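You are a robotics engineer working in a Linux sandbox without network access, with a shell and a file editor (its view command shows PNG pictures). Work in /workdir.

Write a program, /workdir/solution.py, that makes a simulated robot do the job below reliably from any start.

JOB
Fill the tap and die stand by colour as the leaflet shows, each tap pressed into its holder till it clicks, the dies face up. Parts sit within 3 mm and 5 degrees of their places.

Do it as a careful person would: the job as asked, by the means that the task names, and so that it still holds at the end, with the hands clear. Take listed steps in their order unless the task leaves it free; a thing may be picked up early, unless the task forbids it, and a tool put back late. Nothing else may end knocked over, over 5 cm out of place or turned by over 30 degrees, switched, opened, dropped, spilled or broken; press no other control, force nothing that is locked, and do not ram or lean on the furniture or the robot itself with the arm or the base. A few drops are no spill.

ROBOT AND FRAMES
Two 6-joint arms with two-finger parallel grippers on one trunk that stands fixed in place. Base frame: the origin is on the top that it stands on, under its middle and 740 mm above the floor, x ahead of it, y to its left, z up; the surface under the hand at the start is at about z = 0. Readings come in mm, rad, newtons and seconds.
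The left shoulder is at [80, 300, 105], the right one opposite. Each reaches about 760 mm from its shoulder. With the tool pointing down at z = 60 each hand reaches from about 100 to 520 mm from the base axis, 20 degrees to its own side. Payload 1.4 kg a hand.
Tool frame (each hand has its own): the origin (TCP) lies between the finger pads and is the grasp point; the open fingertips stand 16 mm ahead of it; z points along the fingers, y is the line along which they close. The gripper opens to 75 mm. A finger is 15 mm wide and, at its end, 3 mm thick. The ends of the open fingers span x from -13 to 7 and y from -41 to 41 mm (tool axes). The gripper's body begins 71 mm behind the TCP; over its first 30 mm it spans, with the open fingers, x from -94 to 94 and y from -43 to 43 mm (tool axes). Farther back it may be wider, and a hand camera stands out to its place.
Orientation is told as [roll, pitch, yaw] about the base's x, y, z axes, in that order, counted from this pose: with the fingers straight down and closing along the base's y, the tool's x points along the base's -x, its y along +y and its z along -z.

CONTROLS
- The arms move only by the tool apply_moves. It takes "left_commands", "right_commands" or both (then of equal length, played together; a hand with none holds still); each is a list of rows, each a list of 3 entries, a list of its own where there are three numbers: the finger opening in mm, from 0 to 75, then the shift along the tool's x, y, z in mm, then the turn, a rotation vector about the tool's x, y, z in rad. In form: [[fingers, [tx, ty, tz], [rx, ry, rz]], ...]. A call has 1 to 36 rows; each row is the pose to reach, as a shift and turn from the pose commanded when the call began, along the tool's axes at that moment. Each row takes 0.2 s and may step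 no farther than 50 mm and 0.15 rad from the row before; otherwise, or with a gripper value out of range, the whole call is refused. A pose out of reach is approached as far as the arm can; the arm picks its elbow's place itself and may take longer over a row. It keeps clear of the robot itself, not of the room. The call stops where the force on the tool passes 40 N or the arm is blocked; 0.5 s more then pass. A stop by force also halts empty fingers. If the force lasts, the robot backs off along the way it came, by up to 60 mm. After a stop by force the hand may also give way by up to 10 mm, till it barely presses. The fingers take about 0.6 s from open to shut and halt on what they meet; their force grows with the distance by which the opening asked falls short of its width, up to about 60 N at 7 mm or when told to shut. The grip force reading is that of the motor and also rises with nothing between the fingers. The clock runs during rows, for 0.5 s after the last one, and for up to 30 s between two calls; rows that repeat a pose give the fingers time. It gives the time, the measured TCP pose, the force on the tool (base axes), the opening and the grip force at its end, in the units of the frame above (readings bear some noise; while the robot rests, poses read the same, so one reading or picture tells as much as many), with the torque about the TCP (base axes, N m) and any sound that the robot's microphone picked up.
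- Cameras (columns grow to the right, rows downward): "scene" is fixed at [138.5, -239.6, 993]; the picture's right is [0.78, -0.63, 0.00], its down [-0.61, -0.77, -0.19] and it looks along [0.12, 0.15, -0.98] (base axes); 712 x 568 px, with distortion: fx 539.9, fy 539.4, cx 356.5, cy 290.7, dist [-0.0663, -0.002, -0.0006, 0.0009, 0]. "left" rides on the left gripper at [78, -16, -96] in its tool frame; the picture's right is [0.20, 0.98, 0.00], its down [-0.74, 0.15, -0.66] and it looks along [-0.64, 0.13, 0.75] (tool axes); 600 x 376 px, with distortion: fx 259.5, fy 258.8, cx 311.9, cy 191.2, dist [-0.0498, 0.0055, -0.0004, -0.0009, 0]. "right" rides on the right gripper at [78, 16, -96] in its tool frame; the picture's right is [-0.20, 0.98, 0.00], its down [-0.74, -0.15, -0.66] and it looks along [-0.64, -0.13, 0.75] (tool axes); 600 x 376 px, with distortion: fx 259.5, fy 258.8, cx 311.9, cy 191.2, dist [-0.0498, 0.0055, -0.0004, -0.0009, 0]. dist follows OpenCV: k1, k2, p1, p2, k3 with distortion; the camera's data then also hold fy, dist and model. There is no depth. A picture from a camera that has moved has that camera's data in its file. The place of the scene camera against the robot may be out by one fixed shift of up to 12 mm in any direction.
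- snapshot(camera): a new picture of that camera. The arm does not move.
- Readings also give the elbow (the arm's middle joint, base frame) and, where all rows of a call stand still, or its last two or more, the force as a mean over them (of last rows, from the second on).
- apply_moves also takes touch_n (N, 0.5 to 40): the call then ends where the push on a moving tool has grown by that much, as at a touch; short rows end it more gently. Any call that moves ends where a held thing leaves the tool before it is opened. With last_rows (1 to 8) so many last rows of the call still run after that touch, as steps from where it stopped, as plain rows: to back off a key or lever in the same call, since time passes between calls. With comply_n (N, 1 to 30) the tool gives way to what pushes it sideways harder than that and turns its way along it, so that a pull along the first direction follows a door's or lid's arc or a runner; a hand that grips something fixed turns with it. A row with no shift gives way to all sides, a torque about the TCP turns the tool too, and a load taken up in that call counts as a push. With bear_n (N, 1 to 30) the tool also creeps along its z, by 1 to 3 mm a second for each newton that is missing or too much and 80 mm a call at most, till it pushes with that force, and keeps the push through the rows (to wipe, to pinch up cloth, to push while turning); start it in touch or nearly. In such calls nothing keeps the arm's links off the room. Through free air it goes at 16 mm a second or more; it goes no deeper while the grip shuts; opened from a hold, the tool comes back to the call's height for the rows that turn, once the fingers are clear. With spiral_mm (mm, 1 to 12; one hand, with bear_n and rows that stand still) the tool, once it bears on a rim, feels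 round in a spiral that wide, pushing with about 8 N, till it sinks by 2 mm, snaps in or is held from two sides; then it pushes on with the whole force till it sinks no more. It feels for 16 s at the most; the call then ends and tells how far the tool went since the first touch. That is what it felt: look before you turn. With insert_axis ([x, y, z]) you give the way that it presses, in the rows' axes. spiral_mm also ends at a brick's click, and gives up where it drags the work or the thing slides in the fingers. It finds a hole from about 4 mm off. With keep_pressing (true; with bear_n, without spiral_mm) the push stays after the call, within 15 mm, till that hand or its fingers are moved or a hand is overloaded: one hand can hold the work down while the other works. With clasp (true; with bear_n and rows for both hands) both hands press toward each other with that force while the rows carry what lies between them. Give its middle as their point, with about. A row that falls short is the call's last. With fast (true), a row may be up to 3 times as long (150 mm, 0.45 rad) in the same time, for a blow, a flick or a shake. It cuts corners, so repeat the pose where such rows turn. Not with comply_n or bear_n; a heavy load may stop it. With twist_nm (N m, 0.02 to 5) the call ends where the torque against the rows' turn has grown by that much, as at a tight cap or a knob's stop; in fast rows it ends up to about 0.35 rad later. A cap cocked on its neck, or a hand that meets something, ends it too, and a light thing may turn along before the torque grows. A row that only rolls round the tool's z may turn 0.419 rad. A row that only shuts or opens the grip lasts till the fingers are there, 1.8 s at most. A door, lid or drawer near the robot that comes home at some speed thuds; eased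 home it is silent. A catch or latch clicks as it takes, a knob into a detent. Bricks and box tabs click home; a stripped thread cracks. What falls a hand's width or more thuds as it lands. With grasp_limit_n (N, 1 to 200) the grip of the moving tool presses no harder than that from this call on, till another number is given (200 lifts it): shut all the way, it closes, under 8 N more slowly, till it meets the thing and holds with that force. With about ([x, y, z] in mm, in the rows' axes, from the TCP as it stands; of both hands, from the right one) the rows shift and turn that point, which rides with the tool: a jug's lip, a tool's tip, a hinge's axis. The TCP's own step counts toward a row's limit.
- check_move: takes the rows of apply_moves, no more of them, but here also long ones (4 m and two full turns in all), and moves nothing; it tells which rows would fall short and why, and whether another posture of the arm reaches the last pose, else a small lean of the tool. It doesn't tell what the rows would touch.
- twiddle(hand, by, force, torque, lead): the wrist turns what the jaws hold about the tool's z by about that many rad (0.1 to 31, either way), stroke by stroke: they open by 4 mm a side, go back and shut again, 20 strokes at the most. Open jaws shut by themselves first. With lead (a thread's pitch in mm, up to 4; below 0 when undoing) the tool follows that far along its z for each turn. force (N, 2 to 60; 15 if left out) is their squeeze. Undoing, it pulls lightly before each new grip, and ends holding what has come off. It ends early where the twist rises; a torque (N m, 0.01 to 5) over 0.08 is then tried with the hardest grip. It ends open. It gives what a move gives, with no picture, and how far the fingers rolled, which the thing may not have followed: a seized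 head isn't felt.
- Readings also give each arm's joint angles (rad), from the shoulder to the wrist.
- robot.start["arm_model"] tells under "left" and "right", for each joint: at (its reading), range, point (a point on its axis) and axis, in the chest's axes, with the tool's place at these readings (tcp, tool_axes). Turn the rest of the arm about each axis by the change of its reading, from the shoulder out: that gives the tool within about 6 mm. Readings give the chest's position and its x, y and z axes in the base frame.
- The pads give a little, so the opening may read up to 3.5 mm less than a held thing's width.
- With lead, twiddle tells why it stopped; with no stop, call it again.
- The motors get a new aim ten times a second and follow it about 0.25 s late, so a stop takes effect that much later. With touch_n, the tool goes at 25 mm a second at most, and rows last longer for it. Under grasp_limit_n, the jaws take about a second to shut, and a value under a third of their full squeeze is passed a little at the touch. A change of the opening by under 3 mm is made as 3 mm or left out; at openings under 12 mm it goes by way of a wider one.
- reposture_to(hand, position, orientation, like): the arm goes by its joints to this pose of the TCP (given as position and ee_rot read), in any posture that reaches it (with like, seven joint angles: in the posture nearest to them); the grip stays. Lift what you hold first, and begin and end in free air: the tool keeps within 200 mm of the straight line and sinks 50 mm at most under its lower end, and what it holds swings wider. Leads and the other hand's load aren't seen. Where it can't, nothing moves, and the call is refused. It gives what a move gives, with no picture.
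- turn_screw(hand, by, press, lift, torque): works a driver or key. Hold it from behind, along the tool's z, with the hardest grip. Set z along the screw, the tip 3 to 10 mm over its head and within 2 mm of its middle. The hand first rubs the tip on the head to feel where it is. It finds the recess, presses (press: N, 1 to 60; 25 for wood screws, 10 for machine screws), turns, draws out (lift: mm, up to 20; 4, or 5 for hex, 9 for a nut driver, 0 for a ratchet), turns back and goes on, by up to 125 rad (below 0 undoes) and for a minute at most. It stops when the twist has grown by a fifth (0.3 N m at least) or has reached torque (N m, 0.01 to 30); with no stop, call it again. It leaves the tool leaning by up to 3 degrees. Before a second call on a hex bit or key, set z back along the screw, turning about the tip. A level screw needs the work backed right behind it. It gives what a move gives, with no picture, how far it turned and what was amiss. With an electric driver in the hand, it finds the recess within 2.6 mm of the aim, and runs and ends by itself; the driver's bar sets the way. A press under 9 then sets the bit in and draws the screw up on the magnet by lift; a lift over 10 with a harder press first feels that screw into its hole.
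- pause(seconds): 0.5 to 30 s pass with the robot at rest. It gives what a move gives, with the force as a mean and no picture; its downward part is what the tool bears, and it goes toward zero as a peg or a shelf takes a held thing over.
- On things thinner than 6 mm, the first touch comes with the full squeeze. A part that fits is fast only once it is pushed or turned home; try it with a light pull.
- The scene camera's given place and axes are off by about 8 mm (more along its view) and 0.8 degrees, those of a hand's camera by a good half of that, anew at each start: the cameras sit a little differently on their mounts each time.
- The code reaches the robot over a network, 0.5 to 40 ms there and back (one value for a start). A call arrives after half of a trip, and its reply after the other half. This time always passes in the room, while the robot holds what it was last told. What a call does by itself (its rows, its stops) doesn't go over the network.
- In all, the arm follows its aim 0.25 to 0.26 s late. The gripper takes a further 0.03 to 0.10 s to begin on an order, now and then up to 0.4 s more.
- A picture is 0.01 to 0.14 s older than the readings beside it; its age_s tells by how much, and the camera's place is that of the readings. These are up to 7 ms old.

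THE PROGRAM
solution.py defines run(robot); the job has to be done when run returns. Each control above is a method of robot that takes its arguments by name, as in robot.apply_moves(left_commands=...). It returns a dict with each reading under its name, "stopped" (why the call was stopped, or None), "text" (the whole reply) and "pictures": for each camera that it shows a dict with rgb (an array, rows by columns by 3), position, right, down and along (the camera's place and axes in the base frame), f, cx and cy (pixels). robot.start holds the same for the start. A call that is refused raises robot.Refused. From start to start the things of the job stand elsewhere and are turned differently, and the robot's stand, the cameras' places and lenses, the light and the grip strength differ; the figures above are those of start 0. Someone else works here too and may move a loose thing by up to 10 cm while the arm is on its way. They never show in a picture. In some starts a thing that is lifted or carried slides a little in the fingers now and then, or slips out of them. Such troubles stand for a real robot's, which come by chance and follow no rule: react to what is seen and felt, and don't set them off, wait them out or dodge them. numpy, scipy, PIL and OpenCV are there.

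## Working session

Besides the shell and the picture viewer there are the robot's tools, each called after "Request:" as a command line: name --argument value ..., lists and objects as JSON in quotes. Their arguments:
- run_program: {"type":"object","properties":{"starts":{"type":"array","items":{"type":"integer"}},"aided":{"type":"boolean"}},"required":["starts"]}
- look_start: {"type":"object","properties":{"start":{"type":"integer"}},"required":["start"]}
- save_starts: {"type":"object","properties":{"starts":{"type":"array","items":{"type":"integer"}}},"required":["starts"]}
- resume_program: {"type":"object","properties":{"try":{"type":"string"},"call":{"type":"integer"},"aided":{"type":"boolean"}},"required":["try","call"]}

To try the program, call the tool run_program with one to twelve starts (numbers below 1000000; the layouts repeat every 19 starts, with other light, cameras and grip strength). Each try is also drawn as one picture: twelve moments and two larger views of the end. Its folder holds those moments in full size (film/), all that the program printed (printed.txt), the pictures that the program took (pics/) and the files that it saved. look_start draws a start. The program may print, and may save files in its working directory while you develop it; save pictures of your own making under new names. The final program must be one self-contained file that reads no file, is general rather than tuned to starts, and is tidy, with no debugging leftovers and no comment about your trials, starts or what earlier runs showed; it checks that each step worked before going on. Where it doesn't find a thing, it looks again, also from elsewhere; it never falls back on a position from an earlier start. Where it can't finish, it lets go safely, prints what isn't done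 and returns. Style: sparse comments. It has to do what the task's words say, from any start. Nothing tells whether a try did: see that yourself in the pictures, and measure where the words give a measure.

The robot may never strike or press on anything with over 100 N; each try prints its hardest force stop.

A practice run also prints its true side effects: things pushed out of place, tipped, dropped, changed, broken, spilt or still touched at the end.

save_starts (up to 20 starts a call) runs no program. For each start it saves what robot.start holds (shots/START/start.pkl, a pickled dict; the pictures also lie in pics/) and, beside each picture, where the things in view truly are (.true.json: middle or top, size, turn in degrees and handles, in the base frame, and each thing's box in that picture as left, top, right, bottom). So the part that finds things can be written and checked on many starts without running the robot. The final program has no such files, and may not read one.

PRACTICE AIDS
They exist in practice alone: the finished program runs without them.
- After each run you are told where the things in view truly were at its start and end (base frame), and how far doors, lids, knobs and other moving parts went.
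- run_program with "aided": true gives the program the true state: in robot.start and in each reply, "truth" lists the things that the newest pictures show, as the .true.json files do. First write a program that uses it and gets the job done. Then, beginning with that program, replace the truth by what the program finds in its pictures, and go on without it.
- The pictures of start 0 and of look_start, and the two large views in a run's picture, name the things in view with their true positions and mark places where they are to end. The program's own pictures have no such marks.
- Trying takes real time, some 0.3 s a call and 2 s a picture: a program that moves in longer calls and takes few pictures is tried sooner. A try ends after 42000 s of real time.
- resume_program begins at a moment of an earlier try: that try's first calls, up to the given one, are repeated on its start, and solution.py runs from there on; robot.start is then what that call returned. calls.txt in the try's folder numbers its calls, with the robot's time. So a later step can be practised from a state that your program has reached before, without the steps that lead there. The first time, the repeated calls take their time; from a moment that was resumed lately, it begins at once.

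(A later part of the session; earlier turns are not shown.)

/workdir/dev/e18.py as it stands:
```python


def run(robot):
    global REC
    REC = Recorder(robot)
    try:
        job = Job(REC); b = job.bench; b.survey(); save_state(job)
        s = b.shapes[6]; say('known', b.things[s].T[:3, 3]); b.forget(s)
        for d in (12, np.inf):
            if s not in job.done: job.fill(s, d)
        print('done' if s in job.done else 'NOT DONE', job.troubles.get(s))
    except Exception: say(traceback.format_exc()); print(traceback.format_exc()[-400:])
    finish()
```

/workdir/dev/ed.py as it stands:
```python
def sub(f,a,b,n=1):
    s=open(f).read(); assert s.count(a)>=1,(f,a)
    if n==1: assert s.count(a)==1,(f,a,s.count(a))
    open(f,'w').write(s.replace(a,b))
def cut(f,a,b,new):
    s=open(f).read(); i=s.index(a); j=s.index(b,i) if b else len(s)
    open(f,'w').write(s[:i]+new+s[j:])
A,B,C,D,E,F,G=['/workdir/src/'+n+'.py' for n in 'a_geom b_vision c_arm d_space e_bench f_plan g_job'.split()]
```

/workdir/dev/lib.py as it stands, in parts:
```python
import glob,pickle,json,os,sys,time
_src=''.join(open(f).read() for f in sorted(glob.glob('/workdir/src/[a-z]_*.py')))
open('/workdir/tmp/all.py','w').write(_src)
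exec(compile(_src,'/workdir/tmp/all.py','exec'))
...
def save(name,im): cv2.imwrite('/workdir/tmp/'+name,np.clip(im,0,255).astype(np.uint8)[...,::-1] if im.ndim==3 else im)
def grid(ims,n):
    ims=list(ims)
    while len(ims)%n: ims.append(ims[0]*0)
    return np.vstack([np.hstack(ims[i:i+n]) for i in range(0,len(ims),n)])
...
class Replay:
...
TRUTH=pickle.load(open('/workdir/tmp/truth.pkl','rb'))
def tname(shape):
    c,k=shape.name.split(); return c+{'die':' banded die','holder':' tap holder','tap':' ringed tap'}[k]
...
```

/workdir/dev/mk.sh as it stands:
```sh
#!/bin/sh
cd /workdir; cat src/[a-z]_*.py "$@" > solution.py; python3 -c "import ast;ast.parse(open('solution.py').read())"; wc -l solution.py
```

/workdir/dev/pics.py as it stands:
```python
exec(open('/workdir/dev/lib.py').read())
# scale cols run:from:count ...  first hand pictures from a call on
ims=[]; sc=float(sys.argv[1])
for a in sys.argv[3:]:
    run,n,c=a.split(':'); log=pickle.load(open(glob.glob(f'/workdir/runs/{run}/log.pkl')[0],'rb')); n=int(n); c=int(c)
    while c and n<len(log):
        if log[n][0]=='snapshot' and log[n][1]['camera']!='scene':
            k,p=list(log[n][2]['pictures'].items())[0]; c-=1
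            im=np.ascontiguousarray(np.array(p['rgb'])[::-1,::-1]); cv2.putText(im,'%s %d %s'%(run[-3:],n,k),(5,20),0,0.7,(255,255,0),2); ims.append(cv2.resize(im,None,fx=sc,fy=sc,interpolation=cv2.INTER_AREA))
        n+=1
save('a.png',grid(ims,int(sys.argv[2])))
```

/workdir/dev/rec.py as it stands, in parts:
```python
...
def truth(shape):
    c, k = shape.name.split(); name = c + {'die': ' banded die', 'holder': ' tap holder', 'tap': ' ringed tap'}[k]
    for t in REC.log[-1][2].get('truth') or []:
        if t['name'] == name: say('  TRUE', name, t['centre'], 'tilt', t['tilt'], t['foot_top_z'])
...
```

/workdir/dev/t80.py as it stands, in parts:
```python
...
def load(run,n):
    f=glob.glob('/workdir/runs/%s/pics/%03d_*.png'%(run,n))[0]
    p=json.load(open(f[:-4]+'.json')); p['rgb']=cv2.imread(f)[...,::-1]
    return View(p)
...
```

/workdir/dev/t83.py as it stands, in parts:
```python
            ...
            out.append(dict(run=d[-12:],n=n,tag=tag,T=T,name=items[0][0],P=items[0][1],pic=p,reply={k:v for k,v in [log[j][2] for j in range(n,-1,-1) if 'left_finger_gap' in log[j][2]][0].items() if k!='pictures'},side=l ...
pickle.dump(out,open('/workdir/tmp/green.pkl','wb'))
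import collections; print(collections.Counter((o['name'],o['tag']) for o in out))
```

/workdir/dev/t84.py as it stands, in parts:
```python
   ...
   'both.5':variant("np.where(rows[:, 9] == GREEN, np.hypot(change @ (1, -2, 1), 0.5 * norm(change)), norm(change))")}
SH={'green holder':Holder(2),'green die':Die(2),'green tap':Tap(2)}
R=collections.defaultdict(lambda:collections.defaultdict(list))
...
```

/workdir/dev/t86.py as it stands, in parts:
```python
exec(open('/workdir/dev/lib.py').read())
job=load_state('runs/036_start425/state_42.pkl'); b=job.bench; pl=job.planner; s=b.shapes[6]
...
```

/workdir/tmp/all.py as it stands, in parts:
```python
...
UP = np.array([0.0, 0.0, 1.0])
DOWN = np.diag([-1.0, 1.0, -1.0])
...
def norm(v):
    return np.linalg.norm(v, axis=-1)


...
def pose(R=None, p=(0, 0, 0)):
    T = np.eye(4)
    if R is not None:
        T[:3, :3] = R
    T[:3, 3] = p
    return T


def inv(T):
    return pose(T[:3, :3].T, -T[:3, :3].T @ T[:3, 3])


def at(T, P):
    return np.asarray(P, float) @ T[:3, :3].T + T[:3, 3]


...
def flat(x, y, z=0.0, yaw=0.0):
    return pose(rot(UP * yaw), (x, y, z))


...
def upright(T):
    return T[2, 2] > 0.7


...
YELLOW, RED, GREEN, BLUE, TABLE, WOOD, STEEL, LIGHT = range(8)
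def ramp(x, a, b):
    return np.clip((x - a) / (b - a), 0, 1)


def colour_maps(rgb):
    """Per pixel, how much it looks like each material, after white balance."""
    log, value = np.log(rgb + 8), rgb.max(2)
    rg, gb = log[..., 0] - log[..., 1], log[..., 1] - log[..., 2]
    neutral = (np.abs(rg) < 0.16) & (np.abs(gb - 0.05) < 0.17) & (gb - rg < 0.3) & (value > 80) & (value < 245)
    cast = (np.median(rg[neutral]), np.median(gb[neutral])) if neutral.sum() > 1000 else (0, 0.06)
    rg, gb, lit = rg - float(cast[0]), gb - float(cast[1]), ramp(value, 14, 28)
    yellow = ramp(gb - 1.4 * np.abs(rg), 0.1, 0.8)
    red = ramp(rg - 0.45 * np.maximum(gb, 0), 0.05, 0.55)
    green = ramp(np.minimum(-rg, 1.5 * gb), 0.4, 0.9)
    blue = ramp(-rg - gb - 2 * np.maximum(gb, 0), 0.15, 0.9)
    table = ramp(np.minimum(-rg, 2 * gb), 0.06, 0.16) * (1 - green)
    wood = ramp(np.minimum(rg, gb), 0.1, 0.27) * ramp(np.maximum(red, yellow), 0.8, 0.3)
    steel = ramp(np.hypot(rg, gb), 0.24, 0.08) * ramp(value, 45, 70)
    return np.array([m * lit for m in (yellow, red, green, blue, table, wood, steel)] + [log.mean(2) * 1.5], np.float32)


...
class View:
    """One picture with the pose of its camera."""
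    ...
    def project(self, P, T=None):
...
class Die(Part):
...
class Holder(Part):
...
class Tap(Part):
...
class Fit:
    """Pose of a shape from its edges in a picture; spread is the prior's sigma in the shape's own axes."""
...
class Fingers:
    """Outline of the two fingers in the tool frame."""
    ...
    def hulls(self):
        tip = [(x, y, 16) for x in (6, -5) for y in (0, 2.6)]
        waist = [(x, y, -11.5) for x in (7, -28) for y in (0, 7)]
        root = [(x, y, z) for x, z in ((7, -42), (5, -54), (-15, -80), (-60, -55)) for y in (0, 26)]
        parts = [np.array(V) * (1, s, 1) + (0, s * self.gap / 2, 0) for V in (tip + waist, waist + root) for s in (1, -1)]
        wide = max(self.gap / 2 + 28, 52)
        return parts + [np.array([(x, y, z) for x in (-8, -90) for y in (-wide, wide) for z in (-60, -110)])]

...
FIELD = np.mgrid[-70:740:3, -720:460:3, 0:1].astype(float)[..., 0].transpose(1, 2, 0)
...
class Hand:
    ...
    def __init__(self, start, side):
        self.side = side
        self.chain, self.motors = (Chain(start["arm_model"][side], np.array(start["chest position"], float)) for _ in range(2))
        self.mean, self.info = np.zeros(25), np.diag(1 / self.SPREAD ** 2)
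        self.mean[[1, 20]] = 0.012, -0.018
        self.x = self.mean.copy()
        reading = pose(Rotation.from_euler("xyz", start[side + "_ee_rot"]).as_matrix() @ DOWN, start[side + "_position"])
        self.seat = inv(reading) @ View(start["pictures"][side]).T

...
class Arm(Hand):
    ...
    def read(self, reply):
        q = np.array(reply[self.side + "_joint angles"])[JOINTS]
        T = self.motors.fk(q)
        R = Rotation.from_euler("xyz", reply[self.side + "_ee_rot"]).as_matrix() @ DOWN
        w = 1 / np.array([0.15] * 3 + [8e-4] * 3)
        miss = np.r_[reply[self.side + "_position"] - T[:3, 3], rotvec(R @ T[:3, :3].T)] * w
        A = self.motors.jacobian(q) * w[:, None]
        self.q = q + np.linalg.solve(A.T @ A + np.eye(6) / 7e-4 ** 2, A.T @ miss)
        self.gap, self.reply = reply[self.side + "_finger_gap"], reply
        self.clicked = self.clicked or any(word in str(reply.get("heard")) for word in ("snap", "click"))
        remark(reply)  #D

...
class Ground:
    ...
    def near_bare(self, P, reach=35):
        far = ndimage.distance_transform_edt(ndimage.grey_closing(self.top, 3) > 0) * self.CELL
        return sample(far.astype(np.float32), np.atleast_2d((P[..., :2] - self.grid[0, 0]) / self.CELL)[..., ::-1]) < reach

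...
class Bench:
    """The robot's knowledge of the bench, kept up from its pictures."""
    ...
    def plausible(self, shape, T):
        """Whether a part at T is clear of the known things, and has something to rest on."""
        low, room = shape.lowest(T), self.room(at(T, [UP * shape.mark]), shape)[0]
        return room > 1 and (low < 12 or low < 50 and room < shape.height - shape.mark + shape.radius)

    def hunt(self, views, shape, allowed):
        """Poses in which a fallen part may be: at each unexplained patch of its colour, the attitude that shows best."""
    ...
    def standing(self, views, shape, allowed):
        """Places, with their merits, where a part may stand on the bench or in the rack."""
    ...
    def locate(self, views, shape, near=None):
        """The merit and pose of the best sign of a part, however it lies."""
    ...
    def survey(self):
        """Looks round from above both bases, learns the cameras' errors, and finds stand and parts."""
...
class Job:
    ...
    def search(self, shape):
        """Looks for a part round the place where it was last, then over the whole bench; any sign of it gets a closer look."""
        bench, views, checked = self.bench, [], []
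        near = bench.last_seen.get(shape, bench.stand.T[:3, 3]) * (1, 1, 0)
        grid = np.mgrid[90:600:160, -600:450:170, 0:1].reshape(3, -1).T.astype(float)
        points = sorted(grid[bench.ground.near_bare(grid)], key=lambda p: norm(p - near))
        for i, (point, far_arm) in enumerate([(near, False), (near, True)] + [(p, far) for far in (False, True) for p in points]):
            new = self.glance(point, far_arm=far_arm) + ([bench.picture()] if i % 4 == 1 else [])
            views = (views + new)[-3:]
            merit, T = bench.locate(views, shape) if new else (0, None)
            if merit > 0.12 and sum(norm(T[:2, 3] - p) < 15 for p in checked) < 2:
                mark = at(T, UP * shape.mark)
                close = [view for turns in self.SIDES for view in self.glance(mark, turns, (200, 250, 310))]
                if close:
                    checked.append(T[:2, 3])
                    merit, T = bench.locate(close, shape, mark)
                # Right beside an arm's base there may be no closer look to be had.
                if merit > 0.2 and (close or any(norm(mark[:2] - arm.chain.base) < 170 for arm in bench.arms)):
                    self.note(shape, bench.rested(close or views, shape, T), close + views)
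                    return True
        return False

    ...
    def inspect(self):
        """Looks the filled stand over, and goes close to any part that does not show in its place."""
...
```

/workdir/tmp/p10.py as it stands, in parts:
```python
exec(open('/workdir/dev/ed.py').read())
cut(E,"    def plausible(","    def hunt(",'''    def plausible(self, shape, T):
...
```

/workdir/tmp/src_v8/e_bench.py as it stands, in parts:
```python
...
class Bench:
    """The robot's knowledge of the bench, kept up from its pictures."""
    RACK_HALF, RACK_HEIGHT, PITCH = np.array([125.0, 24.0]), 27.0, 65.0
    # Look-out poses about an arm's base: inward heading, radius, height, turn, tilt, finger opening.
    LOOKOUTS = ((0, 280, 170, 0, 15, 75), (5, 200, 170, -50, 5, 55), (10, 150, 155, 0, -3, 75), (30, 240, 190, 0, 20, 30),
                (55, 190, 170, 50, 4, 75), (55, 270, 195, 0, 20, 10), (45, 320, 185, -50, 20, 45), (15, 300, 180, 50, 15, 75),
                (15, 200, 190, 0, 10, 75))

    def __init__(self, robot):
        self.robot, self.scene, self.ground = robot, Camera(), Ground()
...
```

```bash
cd /workdir && grep -v pulse runs/037_start425/notes.txt | head -30 | cut -c1-190; echo ...; grep -v -e pulse -e locate runs/037_start425/notes.txt | cut -c1-190 | head -20; python3 dev/pics.py 0.7 3 037_start425:43:6
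```

```text
  42 known [ 171.3 -360.4    0. ]
  46   locate [(-0.1, array([ 104., -333.,   33.]), 162), (-0.1, array([ 101., -332.,   25.]), 162), (-0.1, array([  92., -328.,   25.]), 132)]
  48   locate [(0.64, array([ 174., -361.,   23.]), 0), (0.54, array([ 173., -361.,   23.]), 0), (-0.05, array([ 280., -360.,   19.]), 90)]
  51   locate []
  53   locate [(1.04, array([ 173., -360.,   23.]), 0), (0.89, array([ 173., -361.,   23.]), 0), (0.88, array([ 173., -360.,   23.]), 0)]
  57   locate []
  60   locate [(0.73, array([ 171., -361.,   23.]), 0), (0.63, array([ 171., -360.,   23.]), 0), (0.1, array([ 169., -364.,   29.]), 57)]
  63   locate [(0.66, array([ 171., -361.,   23.]), 0), (0.56, array([ 171., -361.,   23.]), 0), (0.56, array([ 171., -361.,   23.]), 0)]
  65   locate [(0.47, array([ 171., -361.,   23.]), 0), (0.39, array([ 172., -361.,   23.]), 0), (0.01, array([ 165., -353.,   23.]), 107)]
  67   locate [(0.33, array([ 171., -361.,   23.]), 0), (-0.13, array([ 462., -404.,   19.]), 73), (-0.13, array([ 456., -397.,   27.]), 72)]
  70   locate [(0.09, array([ 157., -346.,   25.]), 110), (0.06, array([ 171., -360.,   23.]), 0), (0.03, array([ 162., -341.,   24.]), 51)]
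  72   locate [(0.09, array([ 157., -346.,   25.]), 110), (0.06, array([ 171., -360.,   23.]), 0), (0.03, array([ 162., -341.,   24.]), 51)]
  75   locate [(0.27, array([ 171., -367.,   23.]), 0), (0.24, array([ 170., -358.,   23.]), 0), (0.24, array([ 170., -358.,   23.]), 0)]
  77   locate [(0.36, array([ 171., -365.,   23.]), 0), (0.31, array([ 172., -365.,   23.]), 0), (0.3, array([ 172., -366.,   23.]), 0)]
  80   locate [(0.29, array([ 172., -361.,   23.]), 0), (0.25, array([ 172., -361.,   23.]), 0), (0.25, array([ 173., -362.,   23.]), 0)]
  82   locate [(0.14, array([ 172., -360.,   23.]), 0), (-0.09, array([646.,  -7.,  19.]), 90), (-0.1, array([643.,  -7.,  19.]), 73)]
  85   locate [(0.14, array([ 172., -360.,   23.]), 0), (0.12, array([ 165., -349.,   23.]), 0), (0.05, array([ 172., -364.,   23.]), 113)]
  88   locate [(-0.06, array([620.,  -1.,  23.]), 54), (-0.06, array([617.,   3.,  23.]), 54), (-0.06, array([621.,  -0.,  19.]), 73)]
  90   locate [(0.15, array([ 172., -361.,   23.]), 0), (0.12, array([ 163., -346.,   23.]), 0), (0.12, array([ 165., -350.,   23.]), 0)]
  92   locate [(0.15, array([ 172., -361.,   23.]), 0), (0.12, array([ 163., -346.,   23.]), 0), (0.12, array([ 165., -350.,   23.]), 0)]
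  95   locate [(0.38, array([ 169., -362.,   23.]), 0), (0.06, array([ 168., -366.,   24.]), 115), (0.05, array([ 168., -366.,   24.]), 115)]
  97   locate [(0.59, array([ 170., -362.,   23.]), 0), (0.11, array([ 169., -367.,   24.]), 114), (0.09, array([ 169., -366.,   24.]), 114)]
 100   locate [(0.35, array([ 170., -362.,   23.]), 0), (0.3, array([ 170., -359.,   23.]), 0), (0.3, array([ 170., -358.,   23.]), 0)]
 102   locate [(0.15, array([ 172., -360.,   23.]), 0), (0.02, array([ 170., -351.,   27.]), 107), (0.01, array([ 161., -350.,   22.]), 61)]
 104   locate [(0.15, array([ 172., -360.,   23.]), 0), (0.13, array([ 166., -350.,   23.]), 0), (0.12, array([ 170., -358.,   23.]), 0)]
 107   locate [(-0.07, array([615., 130.,  23.]), 54), (-0.07, array([599., 127.,  31.]), 54), (-0.07, array([613., 131.,  23.]), 54)]
 110   locate [(0.14, array([ 172., -361.,   23.]), 0), (0.12, array([ 162., -345.,   23.]), 0), (0.12, array([ 165., -350.,   23.]), 0)]
 112   locate [(0.14, array([ 172., -361.,   23.]), 0), (0.12, array([ 162., -345.,   23.]), 0), (0.12, array([ 165., -350.,   23.]), 0)]
 114   locate [(0.14, array([ 172., -361.,   23.]), 0), (0.12, array([ 162., -345.,   23.]), 0), (0.12, array([ 165., -350.,   23.]), 0)]
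 115   locate [(0.14, array([ 172., -361.,   23.]), 0), (0.12, array([ 162., -346.,   23.]), 0), (0.12, array([ 165., -350.,   23.]), 0)]
...
  42 known [ 171.3 -360.4    0. ]
```

View /workdir/tmp/a.png

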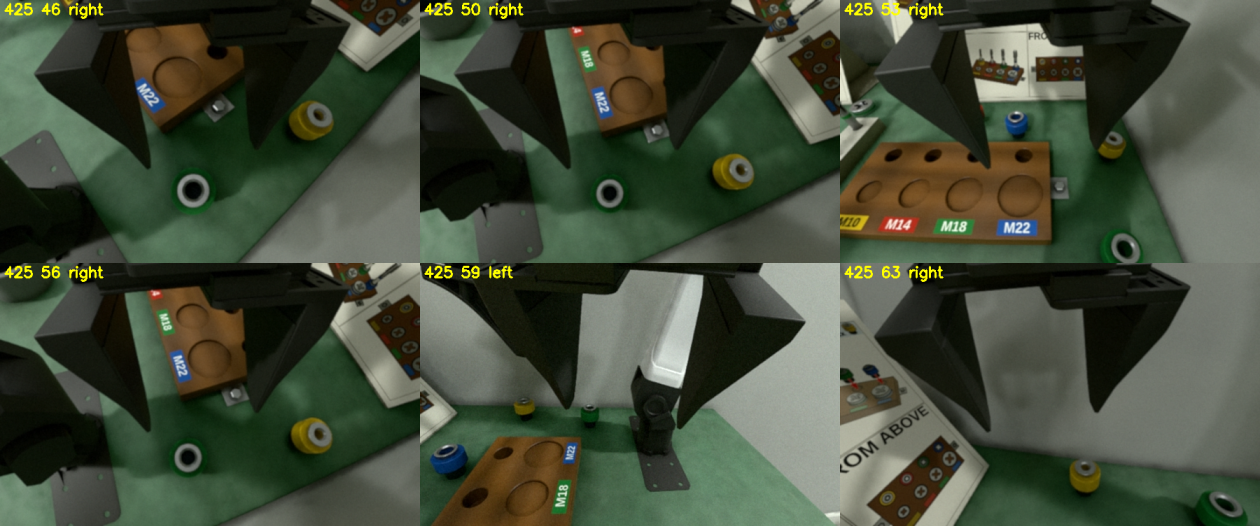

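```bash
cd /workdir && export OMP_NUM_THREADS=1 OPENBLAS_NUM_THREADS=1 && sed -n '/def locate/,/return max/p' src/e_bench.py | cut -c1-160; cat > dev/t87.py <<'E'
exec(open('/workdir/dev/lib.py').read())
ims=[]
log=pickle.load(open('runs/037_start425/log.pkl','rb'))
for n in (46,50,53):
    v=View(list(log[n][2]['pictures'].values())[0])
    ims+=[v.rgb[::-1,::-1]*1.5,np.repeat(v.maps[GREEN][::-1,::-1,None],3,2)*255]
    if n==50:
        for x in range(250,380,6): print(x,v.rgb[::-1,::-1][277,x].round(),end='; ')
save('a.png',cv2.resize(grid(ims,2),None,fx=0.7,fy=0.7))
E
python3 dev/t87.py
```

```text
    def locate(self, views, shape, near=None):
        """The merit and pose of the best sign of a part, however it lies."""

        def allowed(P):
            return self.ground.near_bare(P, 35) & (near is None or norm((P - near)[..., :2]) < 70)

        tried = self.standing(views, shape, allowed(FIELD))
        for T in self.hunt(views, shape, allowed):
            tried.append((0.85 * self.merit(views, shape, T, 8)[0] * np.mean([shape.likeness(view, T) for view in views]), T))
        say("  locate", [(round(float(m), 2), at(T, UP * shape.height / 2).round(), round(angle(T[:3, 2], UP))) for m, T in sorted(tried, key=lambda t: -t[0])[:
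        return max(tried, key=lambda t: t[0], default=(0, None))
250 [22. 51. 23.]; 256 [118. 122. 117.]; 262 [14. 18. 13.]; 268 [3. 6. 5.]; 274 [2. 5. 5.]; 280 [21. 27. 21.]; 286 [109. 114. 109.]; 292 [ 6. 39.  9.]; 298 [ 7. 38.  8.]; 304 [17. 42. 18.]; 310 [20. 47. 20.]; 316 [26. 53. 26.]; 322 [28. 55. 29.]; 328 [25. 53. 25.]; 334 [29. 54. 28.]; 340 [27. 52. 27.]; 346 [26. 52. 25.]; 352 [25. 51. 26.]; 358 [25. 50. 26.]; 364 [26. 50. 24.]; 370 [24. 49. 22.]; 376 [24. 48. 23.]; 
```

View /workdir/tmp/a.png

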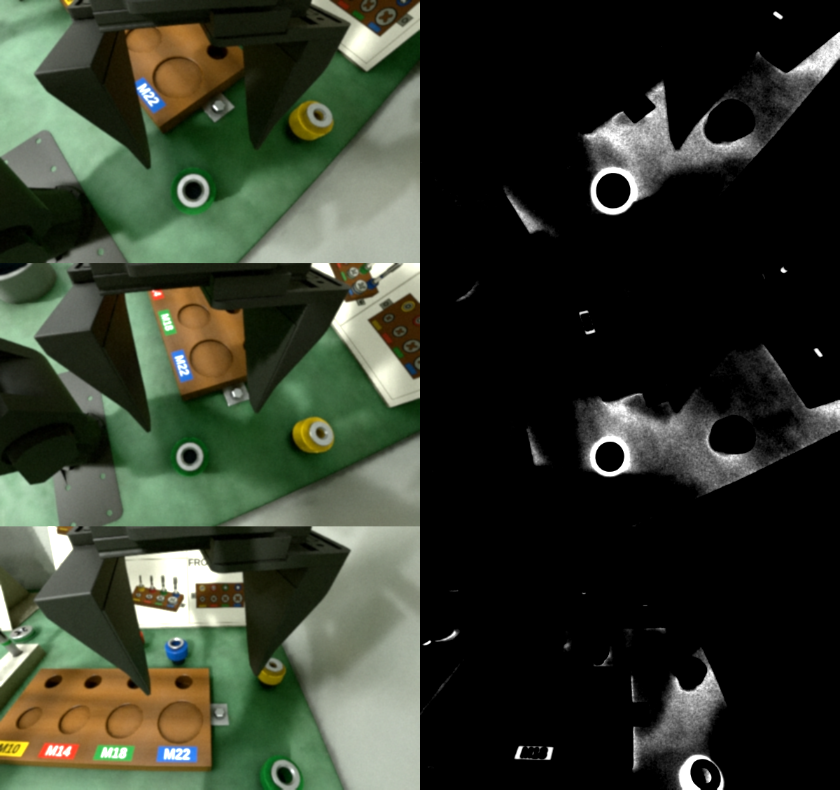

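```bash
cd /workdir && export OMP_NUM_THREADS=1 OPENBLAS_NUM_THREADS=1 && cat > dev/t88.py <<'E'
exec(open('/workdir/dev/lib.py').read())
import inspect,collections
cases=pickle.load(open('/workdir/tmp/green.pkl','rb'))
base=inspect.getsource(colour_maps)
old="green = ramp(np.minimum(-rg, 1.5 * gb), 0.4, 0.9)"
assert old in base
def variant(k,a,b):
    exec(base.replace(old,"green = ramp(np.minimum(-rg, 1.5 * gb) - %g * ramp(value, %g, %g), 0.4, 0.9)"%(k,a,b)),globals()); return colour_maps
V={'old':variant(0,70,35),'.2':variant(.2,70,40),'.3':variant(.3,70,35)}
SH={'green holder':Holder(2),'green die':Die(2),'green tap':Tap(2)}
R=collections.defaultdict(lambda:collections.defaultdict(list))
for c in cases:
    s=SH[c['name']]; P=c['P']; rp=c['reply']; side=c['side']; res={}
    for k,f in V.items():
        colour_maps=f; v=View(c['pic'])
        tool=pose(Rotation.from_euler("xyz", rp[side + "_ee_rot"]).as_matrix() @ DOWN, rp[side + "_position"]); mount=inv(tool)@v.T; v.T=c['T']
        for hull in Fingers(rp[side+'_finger_gap']).hulls():
            cv2.fillConvexPoly(v.open, cv2.convexHull(np.clip(v.project(hull, mount), -2000, 2000).round().astype(np.int32)), 0)
        v.open=cv2.erode(v.open,np.ones((15,15),np.uint8))
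        others=[(Plinth,flat(*P[:2,3]))] if upright(P) and (c['tag']=='seated' or isinstance(s,Tap)) else []
        res[k]=Fit(v,s,P,[0.02,0.02,0.005,4,4,2],others,(4,3,2))
    if res['old'].support<0.25: continue
    for k,fit in res.items(): R[c['name'],c['tag'],bool(upright(P))][k].append(fit.support)
for key,r in sorted(R.items()):
    print(*key,len(r['old']),*['| %s %s'%(k,np.percentile(a,[0,10,50]).round(2)) for k,a in r.items()])
log=pickle.load(open('runs/037_start425/log.pkl','rb')); ims=[]
for n in (46,50):
    for k,f in V.items():
        colour_maps=f; v=View(list(log[n][2]['pictures'].values())[0]); ims.append(np.repeat(v.maps[GREEN][::-1,::-1,None],3,2)*255)
save('a.png',cv2.resize(grid(ims,3),None,fx=0.55,fy=0.55))
E
python3 dev/t88.py
```

```text
green die gripped True 63 | old [0.38 0.76 0.96] | .2 [0.38 0.76 0.98] | .3 [0.38 0.76 0.98]
green die seated True 64 | old [0.8  0.93 1.  ] | .2 [0.8 0.9 1. ] | .3 [0.8  0.89 1.  ]
green die spot True 197 | old [0.48 0.79 0.94] | .2 [0.49 0.79 0.95] | .3 [0.49 0.79 0.95]
green holder gripped False 5 | old [0.5  0.6  0.79] | .2 [0.5  0.6  0.79] | .3 [0.5  0.6  0.79]
green holder gripped True 31 | old [0.72 0.79 0.88] | .2 [0.78 0.84 0.9 ] | .3 [0.77 0.86 0.9 ]
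green holder seated True 61 | old [0.7  0.74 0.8 ] | .2 [0.69 0.72 0.78] | .3 [0.66 0.72 0.78]
green holder spot False 27 | old [0.35 0.38 0.6 ] | .2 [0.35 0.38 0.58] | .3 [0.35 0.38 0.58]
green holder spot True 94 | old [0.6  0.79 0.89] | .2 [0.66 0.83 0.9 ] | .3 [0.7  0.85 0.91]
green tap gripped False 5 | old [0.84 0.85 0.94] | .2 [0.86 0.87 0.94] | .3 [0.87 0.88 0.94]
green tap gripped True 30 | old [0.61 0.71 0.79] | .2 [0.61 0.67 0.78] | .3 [0.61 0.66 0.78]
green tap seated True 52 | old [0.52 0.6  0.77] | .2 [0.52 0.6  0.76] | .3 [0.52 0.6  0.76]
green tap spot False 20 | old [0.47 0.67 0.78] | .2 [0.47 0.7  0.79] | .3 [0.47 0.7  0.79]
green tap spot True 94 | old [0.57 0.62 0.73] | .2 [0.57 0.61 0.72] | .3 [0.56 0.61 0.72]
```

View /workdir/tmp/a.png

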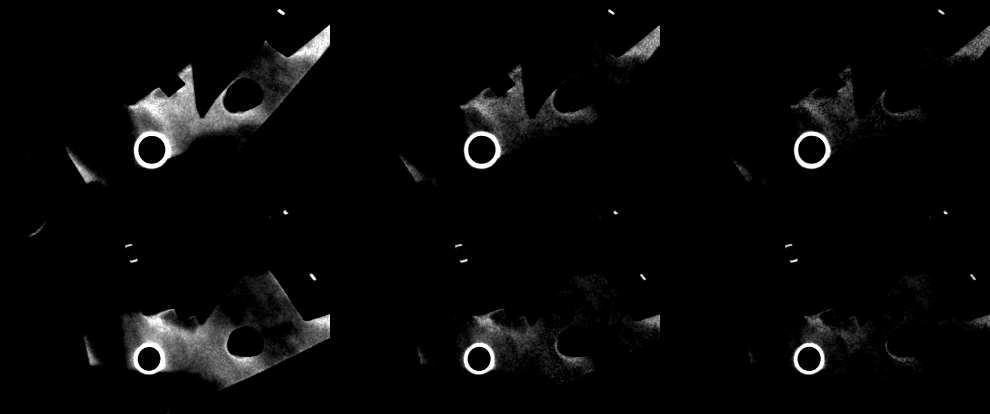

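```bash
cd /workdir && export OMP_NUM_THREADS=1 OPENBLAS_NUM_THREADS=1 && python3 - <<'E'
exec(open('/workdir/dev/ed.py').read())
sub(B,"""    green = ramp(np.minimum(-rg, 1.5 * gb), 0.4, 0.9)
""","""    # In deep shade the bench is a deeper green.
    green = ramp(np.minimum(-rg, 1.5 * gb) - 0.25 * ramp(value, 70, 38), 0.4, 0.9)
""")
sub(E,'''    def locate(self, views, shape, near=None):
        """The merit and pose of the best sign of a part, however it lies."""

        def allowed(P):
            return self.ground.near_bare(P, 35) & (near is None or norm((P - near)[..., :2]) < 70)

        tried = self.standing(views, shape, allowed(FIELD))
        for T in self.hunt(views, shape, allowed):
''','''    def locate(self, views, shape, guess=None):
        """The merit and pose of the best sign of a part, however it lies: anywhere, or at and round a guess."""

        def allowed(P):
            return self.ground.near_bare(P, 35) & (guess is None or norm((P - at(guess, UP * shape.mark))[..., :2]) < 70)

        tried, poses = self.standing(views, shape, allowed(FIELD)), list(self.hunt(views, shape, allowed))
        for T in poses + [guess] * (guess is not None and bool(self.plausible(shape, guess))):
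''')
sub(G,"bench.locate(close, shape, mark)","bench.locate(close, shape, T)")
E
cat > dev/t89.py <<'E'
exec(open('/workdir/dev/lib.py').read())
# survey replay against the true places
for run in sys.argv[1:]:
    r=Replay(run); b=Bench(r); b.survey(); n=int(run.split('start')[1])%19
    tr=TRUTH[n]; row=[]
    st=b.stand.T
    E=[]
    for s in b.shapes:
        if s not in b.things: row.append('MISSING '+s.name); continue
        t=tr.get(tname(s)) if isinstance(tr,dict) else None
        if t is not None: E.append(b.things[s].T[:2,3]-np.array(t['centre'] if isinstance(t,dict) else t)[:2])
    E=np.array(E); print(run,n,len(E),'worst %.1f'%norm(E-np.median(E,0)).max(),row,flush=True)
E
python3 -c "
import pickle; t=pickle.load(open('/workdir/tmp/truth.pkl','rb')); print(type(t), str(t[0])[:300])"; cat dev/both.sh
(python3 dev/t89.py 037_start425 036_start419 032_start400 032_start403 032_start321 026_start285 026_start319 025_start295 025_start297 025_start298 > tmp/s1.txt 2>&1 &) ; timeout 560 python3 dev/t89.py 023_start300 023_start301 023_start302 023_start303 022_start293 022_start294 022_start299 021_start286 021_start288 021_start289 021_start290; cat tmp/s1.txt
```

```text
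<class 'dict'> {'yellow tap holder': {'name': 'yellow tap holder', 'centre': [290.0, -361.0, 23.0], 'size': [38.0, 38.0, 46.0], 'yaw': 132.0, 'tilt': 0, 'foot_top_z': [0.0, 46.0]}, 'yellow banded die': {'name': 'yellow banded die', 'centre': [612.0, 63.0, 6.0], 'size': [30.0, 30.0, 11.0], 'yaw': -15.0, 'tilt': 0, 
#!/bin/sh
# both.sh script n : runs ids 0..n-1 on two cores
export OMP_NUM_THREADS=1 OPENBLAS_NUM_THREADS=1
python3 $1 $(seq 0 2 $2) > /workdir/tmp/o1.txt 2>&1 & sleep 2; python3 $1 $(seq 1 2 $2) > /workdir/tmp/o2.txt 2>&1; wait; cat /workdir/tmp/o1.txt /workdir/tmp/o2.txt | sort -n
023_start300 15 12 worst 12.4 []
023_start301 16 12 worst 5.9 []
023_start302 17 12 worst 1.7 []
023_start303 18 12 worst 6.1 []
022_start293 8 12 worst 8.2 []
022_start294 9 12 worst 21.0 []
022_start299 14 12 worst 2.4 []
021_start286 1 12 worst 6.6 []
021_start288 3 12 worst 12.0 []
021_start289 4 12 worst 1.6 []
021_start290 5 12 worst 11.1 []
037_start425 7 12 worst 3.5 []
036_start419 1 12 worst 6.1 []
032_start400 1 12 worst 6.6 []
032_start403 4 12 worst 1.4 []
```

```bash
cd /workdir && export OMP_NUM_THREADS=1 OPENBLAS_NUM_THREADS=1 && sed 's#/workdir/src/#/workdir/tmp/src_v8/#; s#tmp/all.py#tmp/all8.py#g' dev/lib.py > dev/lib8.py && sed 's#dev/lib.py#dev/lib8.py#' dev/t89.py > dev/t89o.py && timeout 500 python3 dev/t89o.py 022_start294 023_start300 021_start288 021_start290 022_start293; echo new; cat tmp/s1.txt; python3 -c "
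import pickle; print(len(pickle.load(open('/workdir/tmp/fallen.pkl','rb'))), [i for i,c in enumerate(pickle.load(open('/workdir/tmp/fallen.pkl','rb'))) if 'green' in c['name']])"; cat tmp/o1.txt tmp/o2.txt | grep green | sort -n | cut -c1-170
```

```text
022_start294 9 12 worst 21.1 []
023_start300 15 12 worst 12.4 []
021_start288 3 12 worst 12.0 []
021_start290 5 12 worst 11.2 []
022_start293 8 12 worst 8.3 []
new
037_start425 7 12 worst 3.5 []
036_start419 1 12 worst 6.1 []
032_start400 1 12 worst 6.6 []
032_start403 4 12 worst 1.4 []
40 [1, 5, 11, 16, 22, 23, 26, 30, 35, 38]
1 404 green die [376.  20.  15.] 18 | 0.24 0.68 0.92 0.78 0.80 X0.00 | 10s
5 404 green tap [ 449. -154.   27.] 68 | 0.21 0.41 0.42 0.45 0.89 0.99 | 18s
11 405 green tap [ 382. -321.   34.] 88 | X0.00 X0.00 X0.00 (0.06 t56 z39) 0.40 0.32 | 6s
16 407 green die [ 451. -266.    9.] 180 | 0.22 0.78 1.44 1.80 | 2s
22 311 green die [483.  47.   9.] 0 | 0.45 0.99 1.34 1.38 1.12 1.20 | 12s
23 311 green holder [ 406. -378.   19.] 71 | 0.22 0.63 | 2s
26 321 green die [181. -77.   9.] 0 | 0.40 1.06 1.70 1.96 1.87 1.85 | 16s
30 321 green tap [ 424. -125.   34.] 85 | X0.05 0.29 0.26 0.55 0.63 | 22s
35 400 green tap [ 446. -121.    9.] 88 | (0.15 t0 z52) X0.18 0.44 0.73 | 15s
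38 403 green holder [ 456. -220.   25.] 132 | 0.19 0.40 0.35 0.43 0.57 | 9s
```

```bash
cd /workdir && export OMP_NUM_THREADS=1 OPENBLAS_NUM_THREADS=1 && pgrep -af t89; (timeout 540 python3 dev/t89.py 032_start321 026_start285 026_start319 025_start295 025_start297 025_start298 > tmp/s1.txt 2>&1; echo rc $? >> tmp/s1.txt) & cd /workdir; export OMP_NUM_THREADS=1 OPENBLAS_NUM_THREADS=1; sleep 3; timeout 500 python3 dev/t78.py 1 5 11 16 22 23 26 30 35 38 2>&1 | cut -c1-170; wait; cat tmp/s1.txt
```

```text
1 404 green die [376.  20.  15.] 18 | 0.24 0.69 0.84 (0.21 t68 z18) 0.72 (0.10 t116 z9) | 7s
5 404 green tap [ 449. -154.   27.] 68 | 0.23 0.41 0.40 0.43 0.85 0.92 | 17s
11 405 green tap [ 382. -321.   34.] 88 | X0.00 X0.00 X0.00 (0.01 t51 z6) 0.40 0.31 | 6s
16 407 green die [ 451. -266.    9.] 180 | 0.21 0.76 1.43 1.80 | 0s
22 311 green die [483.  47.   9.] 0 | 0.44 0.95 1.28 1.33 1.10 1.20 | 8s
23 311 green holder [ 406. -378.   19.] 71 | 0.24 0.68 | 2s
26 321 green die [181. -77.   9.] 0 | 0.38 1.04 1.70 1.93 1.87 1.87 | 6s
30 321 green tap [ 424. -125.   34.] 85 | X0.03 0.30 0.22 0.55 0.64 | 13s
35 400 green tap [ 446. -121.    9.] 88 | (0.14 t0 z52) 0.33 0.51 0.72 | 11s
38 403 green holder [ 456. -220.   25.] 132 | 0.16 0.36 0.35 0.42 0.57 | 9s
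032_start321 17 12 worst 2.3 []
026_start285 0 12 worst 3.4 []
026_start319 15 12 worst 11.3 []
025_start295 10 12 worst 1.5 []
025_start297 12 12 worst 2.6 []
025_start298 13 12 worst 3.1 []
rc 0
```

```bash
cd /workdir && sh dev/mk.sh dev/rec.py dev/e18.py
```

```text
2362 solution.py
```

Request:
run_program --starts '[425]'

```text
start 425: the program ran to its end; ended at 141 s after 84 calls; force stops 0; side effects: none; picture: runs/038_start425/film.png
truly, at the start (base frame, mm): yellow tap holder middle [323.0, -386.0, 23.0], turned -74.0 degrees; yellow banded die middle [341.0, 188.0, 6.0], turned -76.0 degrees; red tap holder middle [399.0, -154.0, 23.0], turned 154.0 degrees; red banded die middle [267.0, 127.0, 7.0], turned 98.0 degrees; green tap holder middle [183.0, -362.0, 23.0], turned 143.0 degrees; green banded die middle [447.0, 117.0, 9.0], turned -125.0 degrees; blue tap holder middle [372.0, -238.0, 23.0], turned -161.0 degrees; blue banded die middle [8.0, 100.0, 11.0], turned 53.0 degrees; yellow ringed tap middle [302.0, 56.0, 49.0], turned -90.0 degrees; red ringed tap middle [172.0, 56.0, 54.0], turned -90.0 degrees; green ringed tap middle [367.0, 56.0, 61.0], turned -90.0 degrees; blue ringed tap middle [237.0, 56.0, 64.0], turned -90.0 degrees; knurled nut middle [257.0, 388.0, 86.0], turned -90.0 degrees; scrap tray middle [257.0, 261.0, 15.0], turned -90.0 degrees; die head leaflet middle [566.0, 378.0, 133.0], turned -90.0 degrees; tap set leaflet middle [566.0, -183.0, 133.0], turned -89.0 degrees
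truly, at the end (base frame, mm): yellow tap holder middle [323.0, -386.0, 23.0], turned -74.0 degrees; yellow banded die middle [341.0, 188.0, 6.0], turned -76.0 degrees; red tap holder middle [399.0, -154.0, 23.0], turned 154.0 degrees; red banded die middle [267.0, 127.0, 7.0], turned 98.0 degrees; green tap holder middle [307.0, -182.0, 29.0], turned 137.0 degrees; green banded die middle [447.0, 117.0, 9.0], turned -125.0 degrees; blue tap holder middle [372.0, -238.0, 23.0], turned -161.0 degrees; blue banded die middle [8.0, 100.0, 11.0], turned 53.0 degrees; yellow ringed tap middle [302.0, 56.0, 49.0], turned -90.0 degrees; red ringed tap middle [172.0, 56.0, 54.0], turned -90.0 degrees; green ringed tap middle [367.0, 56.0, 61.0], turned -90.0 degrees; blue ringed tap middle [237.0, 56.0, 64.0], turned -90.0 degrees; knurled nut middle [257.0, 388.0, 86.0], turned -90.0 degrees; pipe guide middle [257.0, 433.0, 77.0], turned -90.0 degrees; die head cover middle [257.0, 433.0, 71.0], turned -90.0 degrees; chaser middle [233.0, 409.0, 45.0], turned -135.0 degrees
done None
real time 148
```

```bash
cd /workdir && export OMP_NUM_THREADS=1 OPENBLAS_NUM_THREADS=1 && python3 dev/final.py && cp tmp/final.py solution.py && cp solution.py tmp/final_v9.py && rm -rf tmp/src_v9 && cp -r src tmp/src_v9 && diff tmp/final_v8.py solution.py | grep '^>' | cut -c1-150
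```

```text
undefined set()
unused defs []
unused imports []
unused attrs set()
unused const RED
unused const BLUE
unused local likeness {'view', 'T'}
unused local bite {'tilt', 'T'}
unused local bite {'tilt'}
unused local outline {'eye'}
lines 2251 longest [129, 129, 130, 130, 130, 130, 130, 131, 131, 131, 131, 132] over 140: 0
>     # In deep shade the bench is a deeper green.
>     green = ramp(np.minimum(-rg, 1.5 * gb) - 0.25 * ramp(value, 70, 38), 0.4, 0.9)
>     change, s = colour[2:] - colour[:-2], s[1:-1]
>     # Green paint differs from the green bench more in depth of colour than in brightness.
>     slope = np.hypot(norm(change), change @ (1, -2, 1) * (rows[:, 9] == GREEN))
>     def locate(self, views, shape, guess=None):
>         """The merit and pose of the best sign of a part, however it lies: anywhere, or at and round a guess."""
>             return self.ground.near_bare(P, 35) & (guess is None or norm((P - at(guess, UP * shape.mark))[..., :2]) < 70)
>         tried, poses = self.standing(views, shape, allowed(FIELD)), list(self.hunt(views, shape, allowed))
>         for T in poses + [guess] * (guess is not None and bool(self.plausible(shape, guess))):
>         arms = sorted(self.bench.arms, key=lambda arm: norm(point[:2] - arm.chain.base))[far_arm:]
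>         usual, cramped = ((65, 55, 75, 45), distances, turns), ((75, 90, 105), (200, 160), np.multiply(turns, 2))
>         for options, arm in [(usual, arm) for arm in arms] + [(cramped, arms[0])]:
>             if self.visit(arm, self.planner.vantages(arm, point, *options)):
>                 if close:
>                     checked.append(T[:2, 3])
>                     merit, T = bench.locate(close, shape, T)
>                 # Right beside an arm's base there may be no closer look to be had.
>                 if merit > 0.2 and (close or any(norm(mark[:2] - arm.chain.base) < 170 for arm in bench.arms)):
>                     self.note(shape, bench.rested(close or views, shape, T), close + views)
>         off = norm((move.grasp @ move.held - fit.T)[:2, 3])
>         # A faint fit will do where it bears out the known place.
>         seen = bench.sure(fit) or off < 4 and fit.support > 0.3 and fit.count > 12
>         if not seen:
>         if not seen or off > 8:
```

Request:
run_program --starts '[437,438,439,440,441,442,443,444,445,446]'

```text
start 437: the simulator could not run this start; take another

start 438: the simulator could not run this start; take another

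start 439: the simulator could not run this start; take another

start 440: the program ran to its end; ended at 715 s after 443 calls; force stops 0; side effects: none; picture: runs/039_start440/film.png
truly, at the start (base frame, mm): yellow tap holder middle [211.0, -413.0, 23.0], turned -51.0 degrees; yellow banded die middle [512.0, 96.0, 6.0], turned -19.0 degrees; red tap holder middle [483.0, -348.0, 23.0], turned 45.0 degrees; red banded die middle [242.0, 71.0, 7.0], turned 180.0 degrees; green banded die middle [366.0, 77.0, 9.0], turned 39.0 degrees; blue tap holder middle [349.0, -415.0, 23.0], turned -140.0 degrees; blue banded die middle [212.0, 182.0, 11.0], turned -172.0 degrees; yellow ringed tap middle [402.0, 6.0, 49.0], turned -90.0 degrees; red ringed tap middle [272.0, 6.0, 54.0], turned -90.0 degrees; green ringed tap middle [467.0, 6.0, 61.0], turned -90.0 degrees; blue ringed tap middle [337.0, 6.0, 64.0], turned -90.0 degrees; knurled nut middle [357.0, 338.0, 86.0], turned -90.0 degrees; pipe guide middle [357.0, 383.0, 77.0], turned -90.0 degrees; die head cover middle [357.0, 383.0, 71.0], turned -90.0 degrees; chaser middle [381.0, 407.0, 45.0], turned 45.0 degrees; scrap tray middle [357.0, 211.0, 15.0], turned -90.0 degrees
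truly, at the end (base frame, mm): yellow tap holder middle [407.0, -100.0, 29.0], turned 49.0 degrees; yellow banded die middle [347.0, -100.0, 27.0], turned -15.0 degrees; red tap holder middle [406.0, -165.0, 29.0], turned 1.0 degrees; red banded die middle [347.0, -165.0, 29.0], turned 129.0 degrees; green tap holder middle [407.0, -232.0, 29.0], turned 154.0 degrees; green banded die middle [347.0, -232.0, 31.0], turned -18.0 degrees; blue tap holder middle [407.0, -304.0, 29.0], turned -167.0 degrees; blue banded die middle [347.0, -304.0, 33.0], turned 65.0 degrees; yellow ringed tap middle [407.0, -100.0, 72.0], turned -90.0 degrees; red ringed tap middle [406.0, -165.0, 77.0], turned -149.0 degrees; green ringed tap middle [407.0, -232.0, 84.0], turned -113.0 degrees; blue ringed tap middle [407.0, -304.0, 87.0], turned -138.0 degrees; knurled nut middle [357.0, 338.0, 86.0], turned -90.0 degrees; die head cover middle [357.0, 383.0, 71.0], turned -90.0 degrees; scrap tray middle [357.0, 211.0, 15.0], turned -90.0 degrees; planet pin middle [250.0, 585.0, 36.0], turned -90.0 degrees
All dies, holders and taps are in place.

start 441: the simulator could not run this start; take another

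start 442: the program ran to its end; ended at 1055 s after 690 calls; force stops 0; side effects: none; picture: runs/039_start442/film.png
truly, at the start (base frame, mm): yellow tap holder middle [261.0, -342.0, 23.0], turned -32.0 degrees; yellow banded die middle [344.0, 129.0, 6.0], turned 179.0 degrees; red tap holder middle [534.0, -350.0, 23.0], turned -96.0 degrees; red banded die middle [242.0, 164.0, 7.0], turned -47.0 degrees; green tap holder middle [204.0, -206.0, 23.0], turned -134.0 degrees; green banded die middle [443.0, 147.0, 9.0], turned -93.0 degrees; blue tap holder middle [449.0, -358.0, 23.0], turned 75.0 degrees; blue banded die middle [126.0, 177.0, 11.0], turned -51.0 degrees; yellow ringed tap middle [400.0, 66.0, 49.0], turned -91.0 degrees; red ringed tap middle [270.0, 68.0, 54.0], turned -91.0 degrees; green ringed tap middle [465.0, 65.0, 61.0], turned -91.0 degrees; blue ringed tap middle [335.0, 67.0, 64.0], turned -91.0 degrees; knurled nut middle [357.0, 388.0, 86.0], turned -90.0 degrees; scrap tray middle [357.0, 261.0, 15.0], turned -90.0 degrees; chaser middle [333.0, 409.0, 45.0], turned -135.0 degrees; pipe guide middle [357.0, 433.0, 77.0], turned -90.0 degrees
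truly, at the end (base frame, mm): yellow tap holder middle [407.0, -50.0, 29.0], turned -112.0 degrees; yellow banded die middle [347.0, -50.0, 27.0], turned -4.0 degrees; red tap holder middle [407.0, -115.0, 29.0], turned -120.0 degrees; red banded die middle [347.0, -115.0, 29.0], turned -89.0 degrees; green tap holder middle [407.0, -182.0, 29.0], turned -174.0 degrees; green banded die middle [347.0, -182.0, 31.0], turned 173.0 degrees; blue tap holder middle [407.0, -254.0, 29.0], turned 79.0 degrees; blue banded die middle [347.0, -254.0, 33.0], turned -130.0 degrees; yellow ringed tap middle [407.0, -50.0, 72.0], turned -85.0 degrees; red ringed tap middle [407.0, -115.0, 77.0], turned -135.0 degrees; green ringed tap middle [407.0, -182.0, 84.0], turned -114.0 degrees; blue ringed tap middle [407.0, -254.0, 87.0], turned -138.0 degrees; scrap tray middle [357.0, 261.0, 15.0], turned -90.0 degrees; draining block middle [368.0, 67.0, 14.0], turned -91.0 degrees; die head leaflet middle [666.0, 378.0, 133.0], turned -90.0 degrees; tap set leaflet middle [642.0, -73.0, 133.0], turned -92.0 degrees
All dies, holders and taps are in place.

start 443: the simulator could not run this start; take another

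start 444: the simulator could not run this start; take another

start 445: the simulator could not run this start; take another

start 446: the program ran to its end; ended at 778 s after 496 calls; force stops 0; side effects: none; picture: runs/039_start446/film.png
truly, at the start (base frame, mm): yellow tap holder middle [331.0, -399.0, 23.0], turned 94.0 degrees; yellow banded die middle [495.0, 239.0, 6.0], turned -157.0 degrees; red tap holder middle [484.0, -196.0, 23.0], turned -39.0 degrees; red banded die middle [388.0, 130.0, 7.0], turned 88.0 degrees; green tap holder middle [226.0, -376.0, 23.0], turned 49.0 degrees; green banded die middle [457.0, 151.0, 9.0], turned -87.0 degrees; blue tap holder middle [493.0, -388.0, 23.0], turned -32.0 degrees; blue banded die middle [211.0, 180.0, 11.0], turned 167.0 degrees; yellow ringed tap middle [370.0, 62.0, 49.0], turned -87.0 degrees; red ringed tap middle [240.0, 55.0, 54.0], turned -87.0 degrees; green ringed tap middle [435.0, 66.0, 61.0], turned -87.0 degrees; blue ringed tap middle [305.0, 58.0, 64.0], turned -87.0 degrees; knurled nut middle [357.0, 388.0, 86.0], turned -90.0 degrees; scrap tray middle [357.0, 261.0, 15.0], turned -90.0 degrees; chaser middle [381.0, 409.0, 45.0], turned -45.0 degrees; chaser middle [333.0, 409.0, 45.0], turned -135.0 degrees
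truly, at the end (base frame, mm): yellow tap holder middle [407.0, -50.0, 29.0], turned 40.0 degrees; yellow banded die middle [347.0, -50.0, 27.0], turned 149.0 degrees; red tap holder middle [406.0, -115.0, 29.0], turned -48.0 degrees; red banded die middle [347.0, -115.0, 29.0], turned 25.0 degrees; green tap holder middle [407.0, -182.0, 29.0], turned -1.0 degrees; green banded die middle [346.0, -182.0, 31.0], turned -157.0 degrees; blue tap holder middle [407.0, -254.0, 29.0], turned 47.0 degrees; blue banded die middle [347.0, -254.0, 33.0], turned 135.0 degrees; yellow ringed tap middle [407.0, -50.0, 72.0], turned -88.0 degrees; red ringed tap middle [406.0, -115.0, 77.0], turned -133.0 degrees; green ringed tap middle [407.0, -182.0, 84.0], turned -112.0 degrees; blue ringed tap middle [407.0, -254.0, 87.0], turned -136.0 degrees; knurled nut middle [357.0, 388.0, 86.0], turned -90.0 degrees; pipe guide middle [357.0, 433.0, 77.0], turned -90.0 degrees; die head cover middle [357.0, 433.0, 71.0], turned -90.0 degrees; knurled nut middle [357.0, 478.0, 86.0], turned -90.0 degrees
All dies, holders and taps are in place.
```

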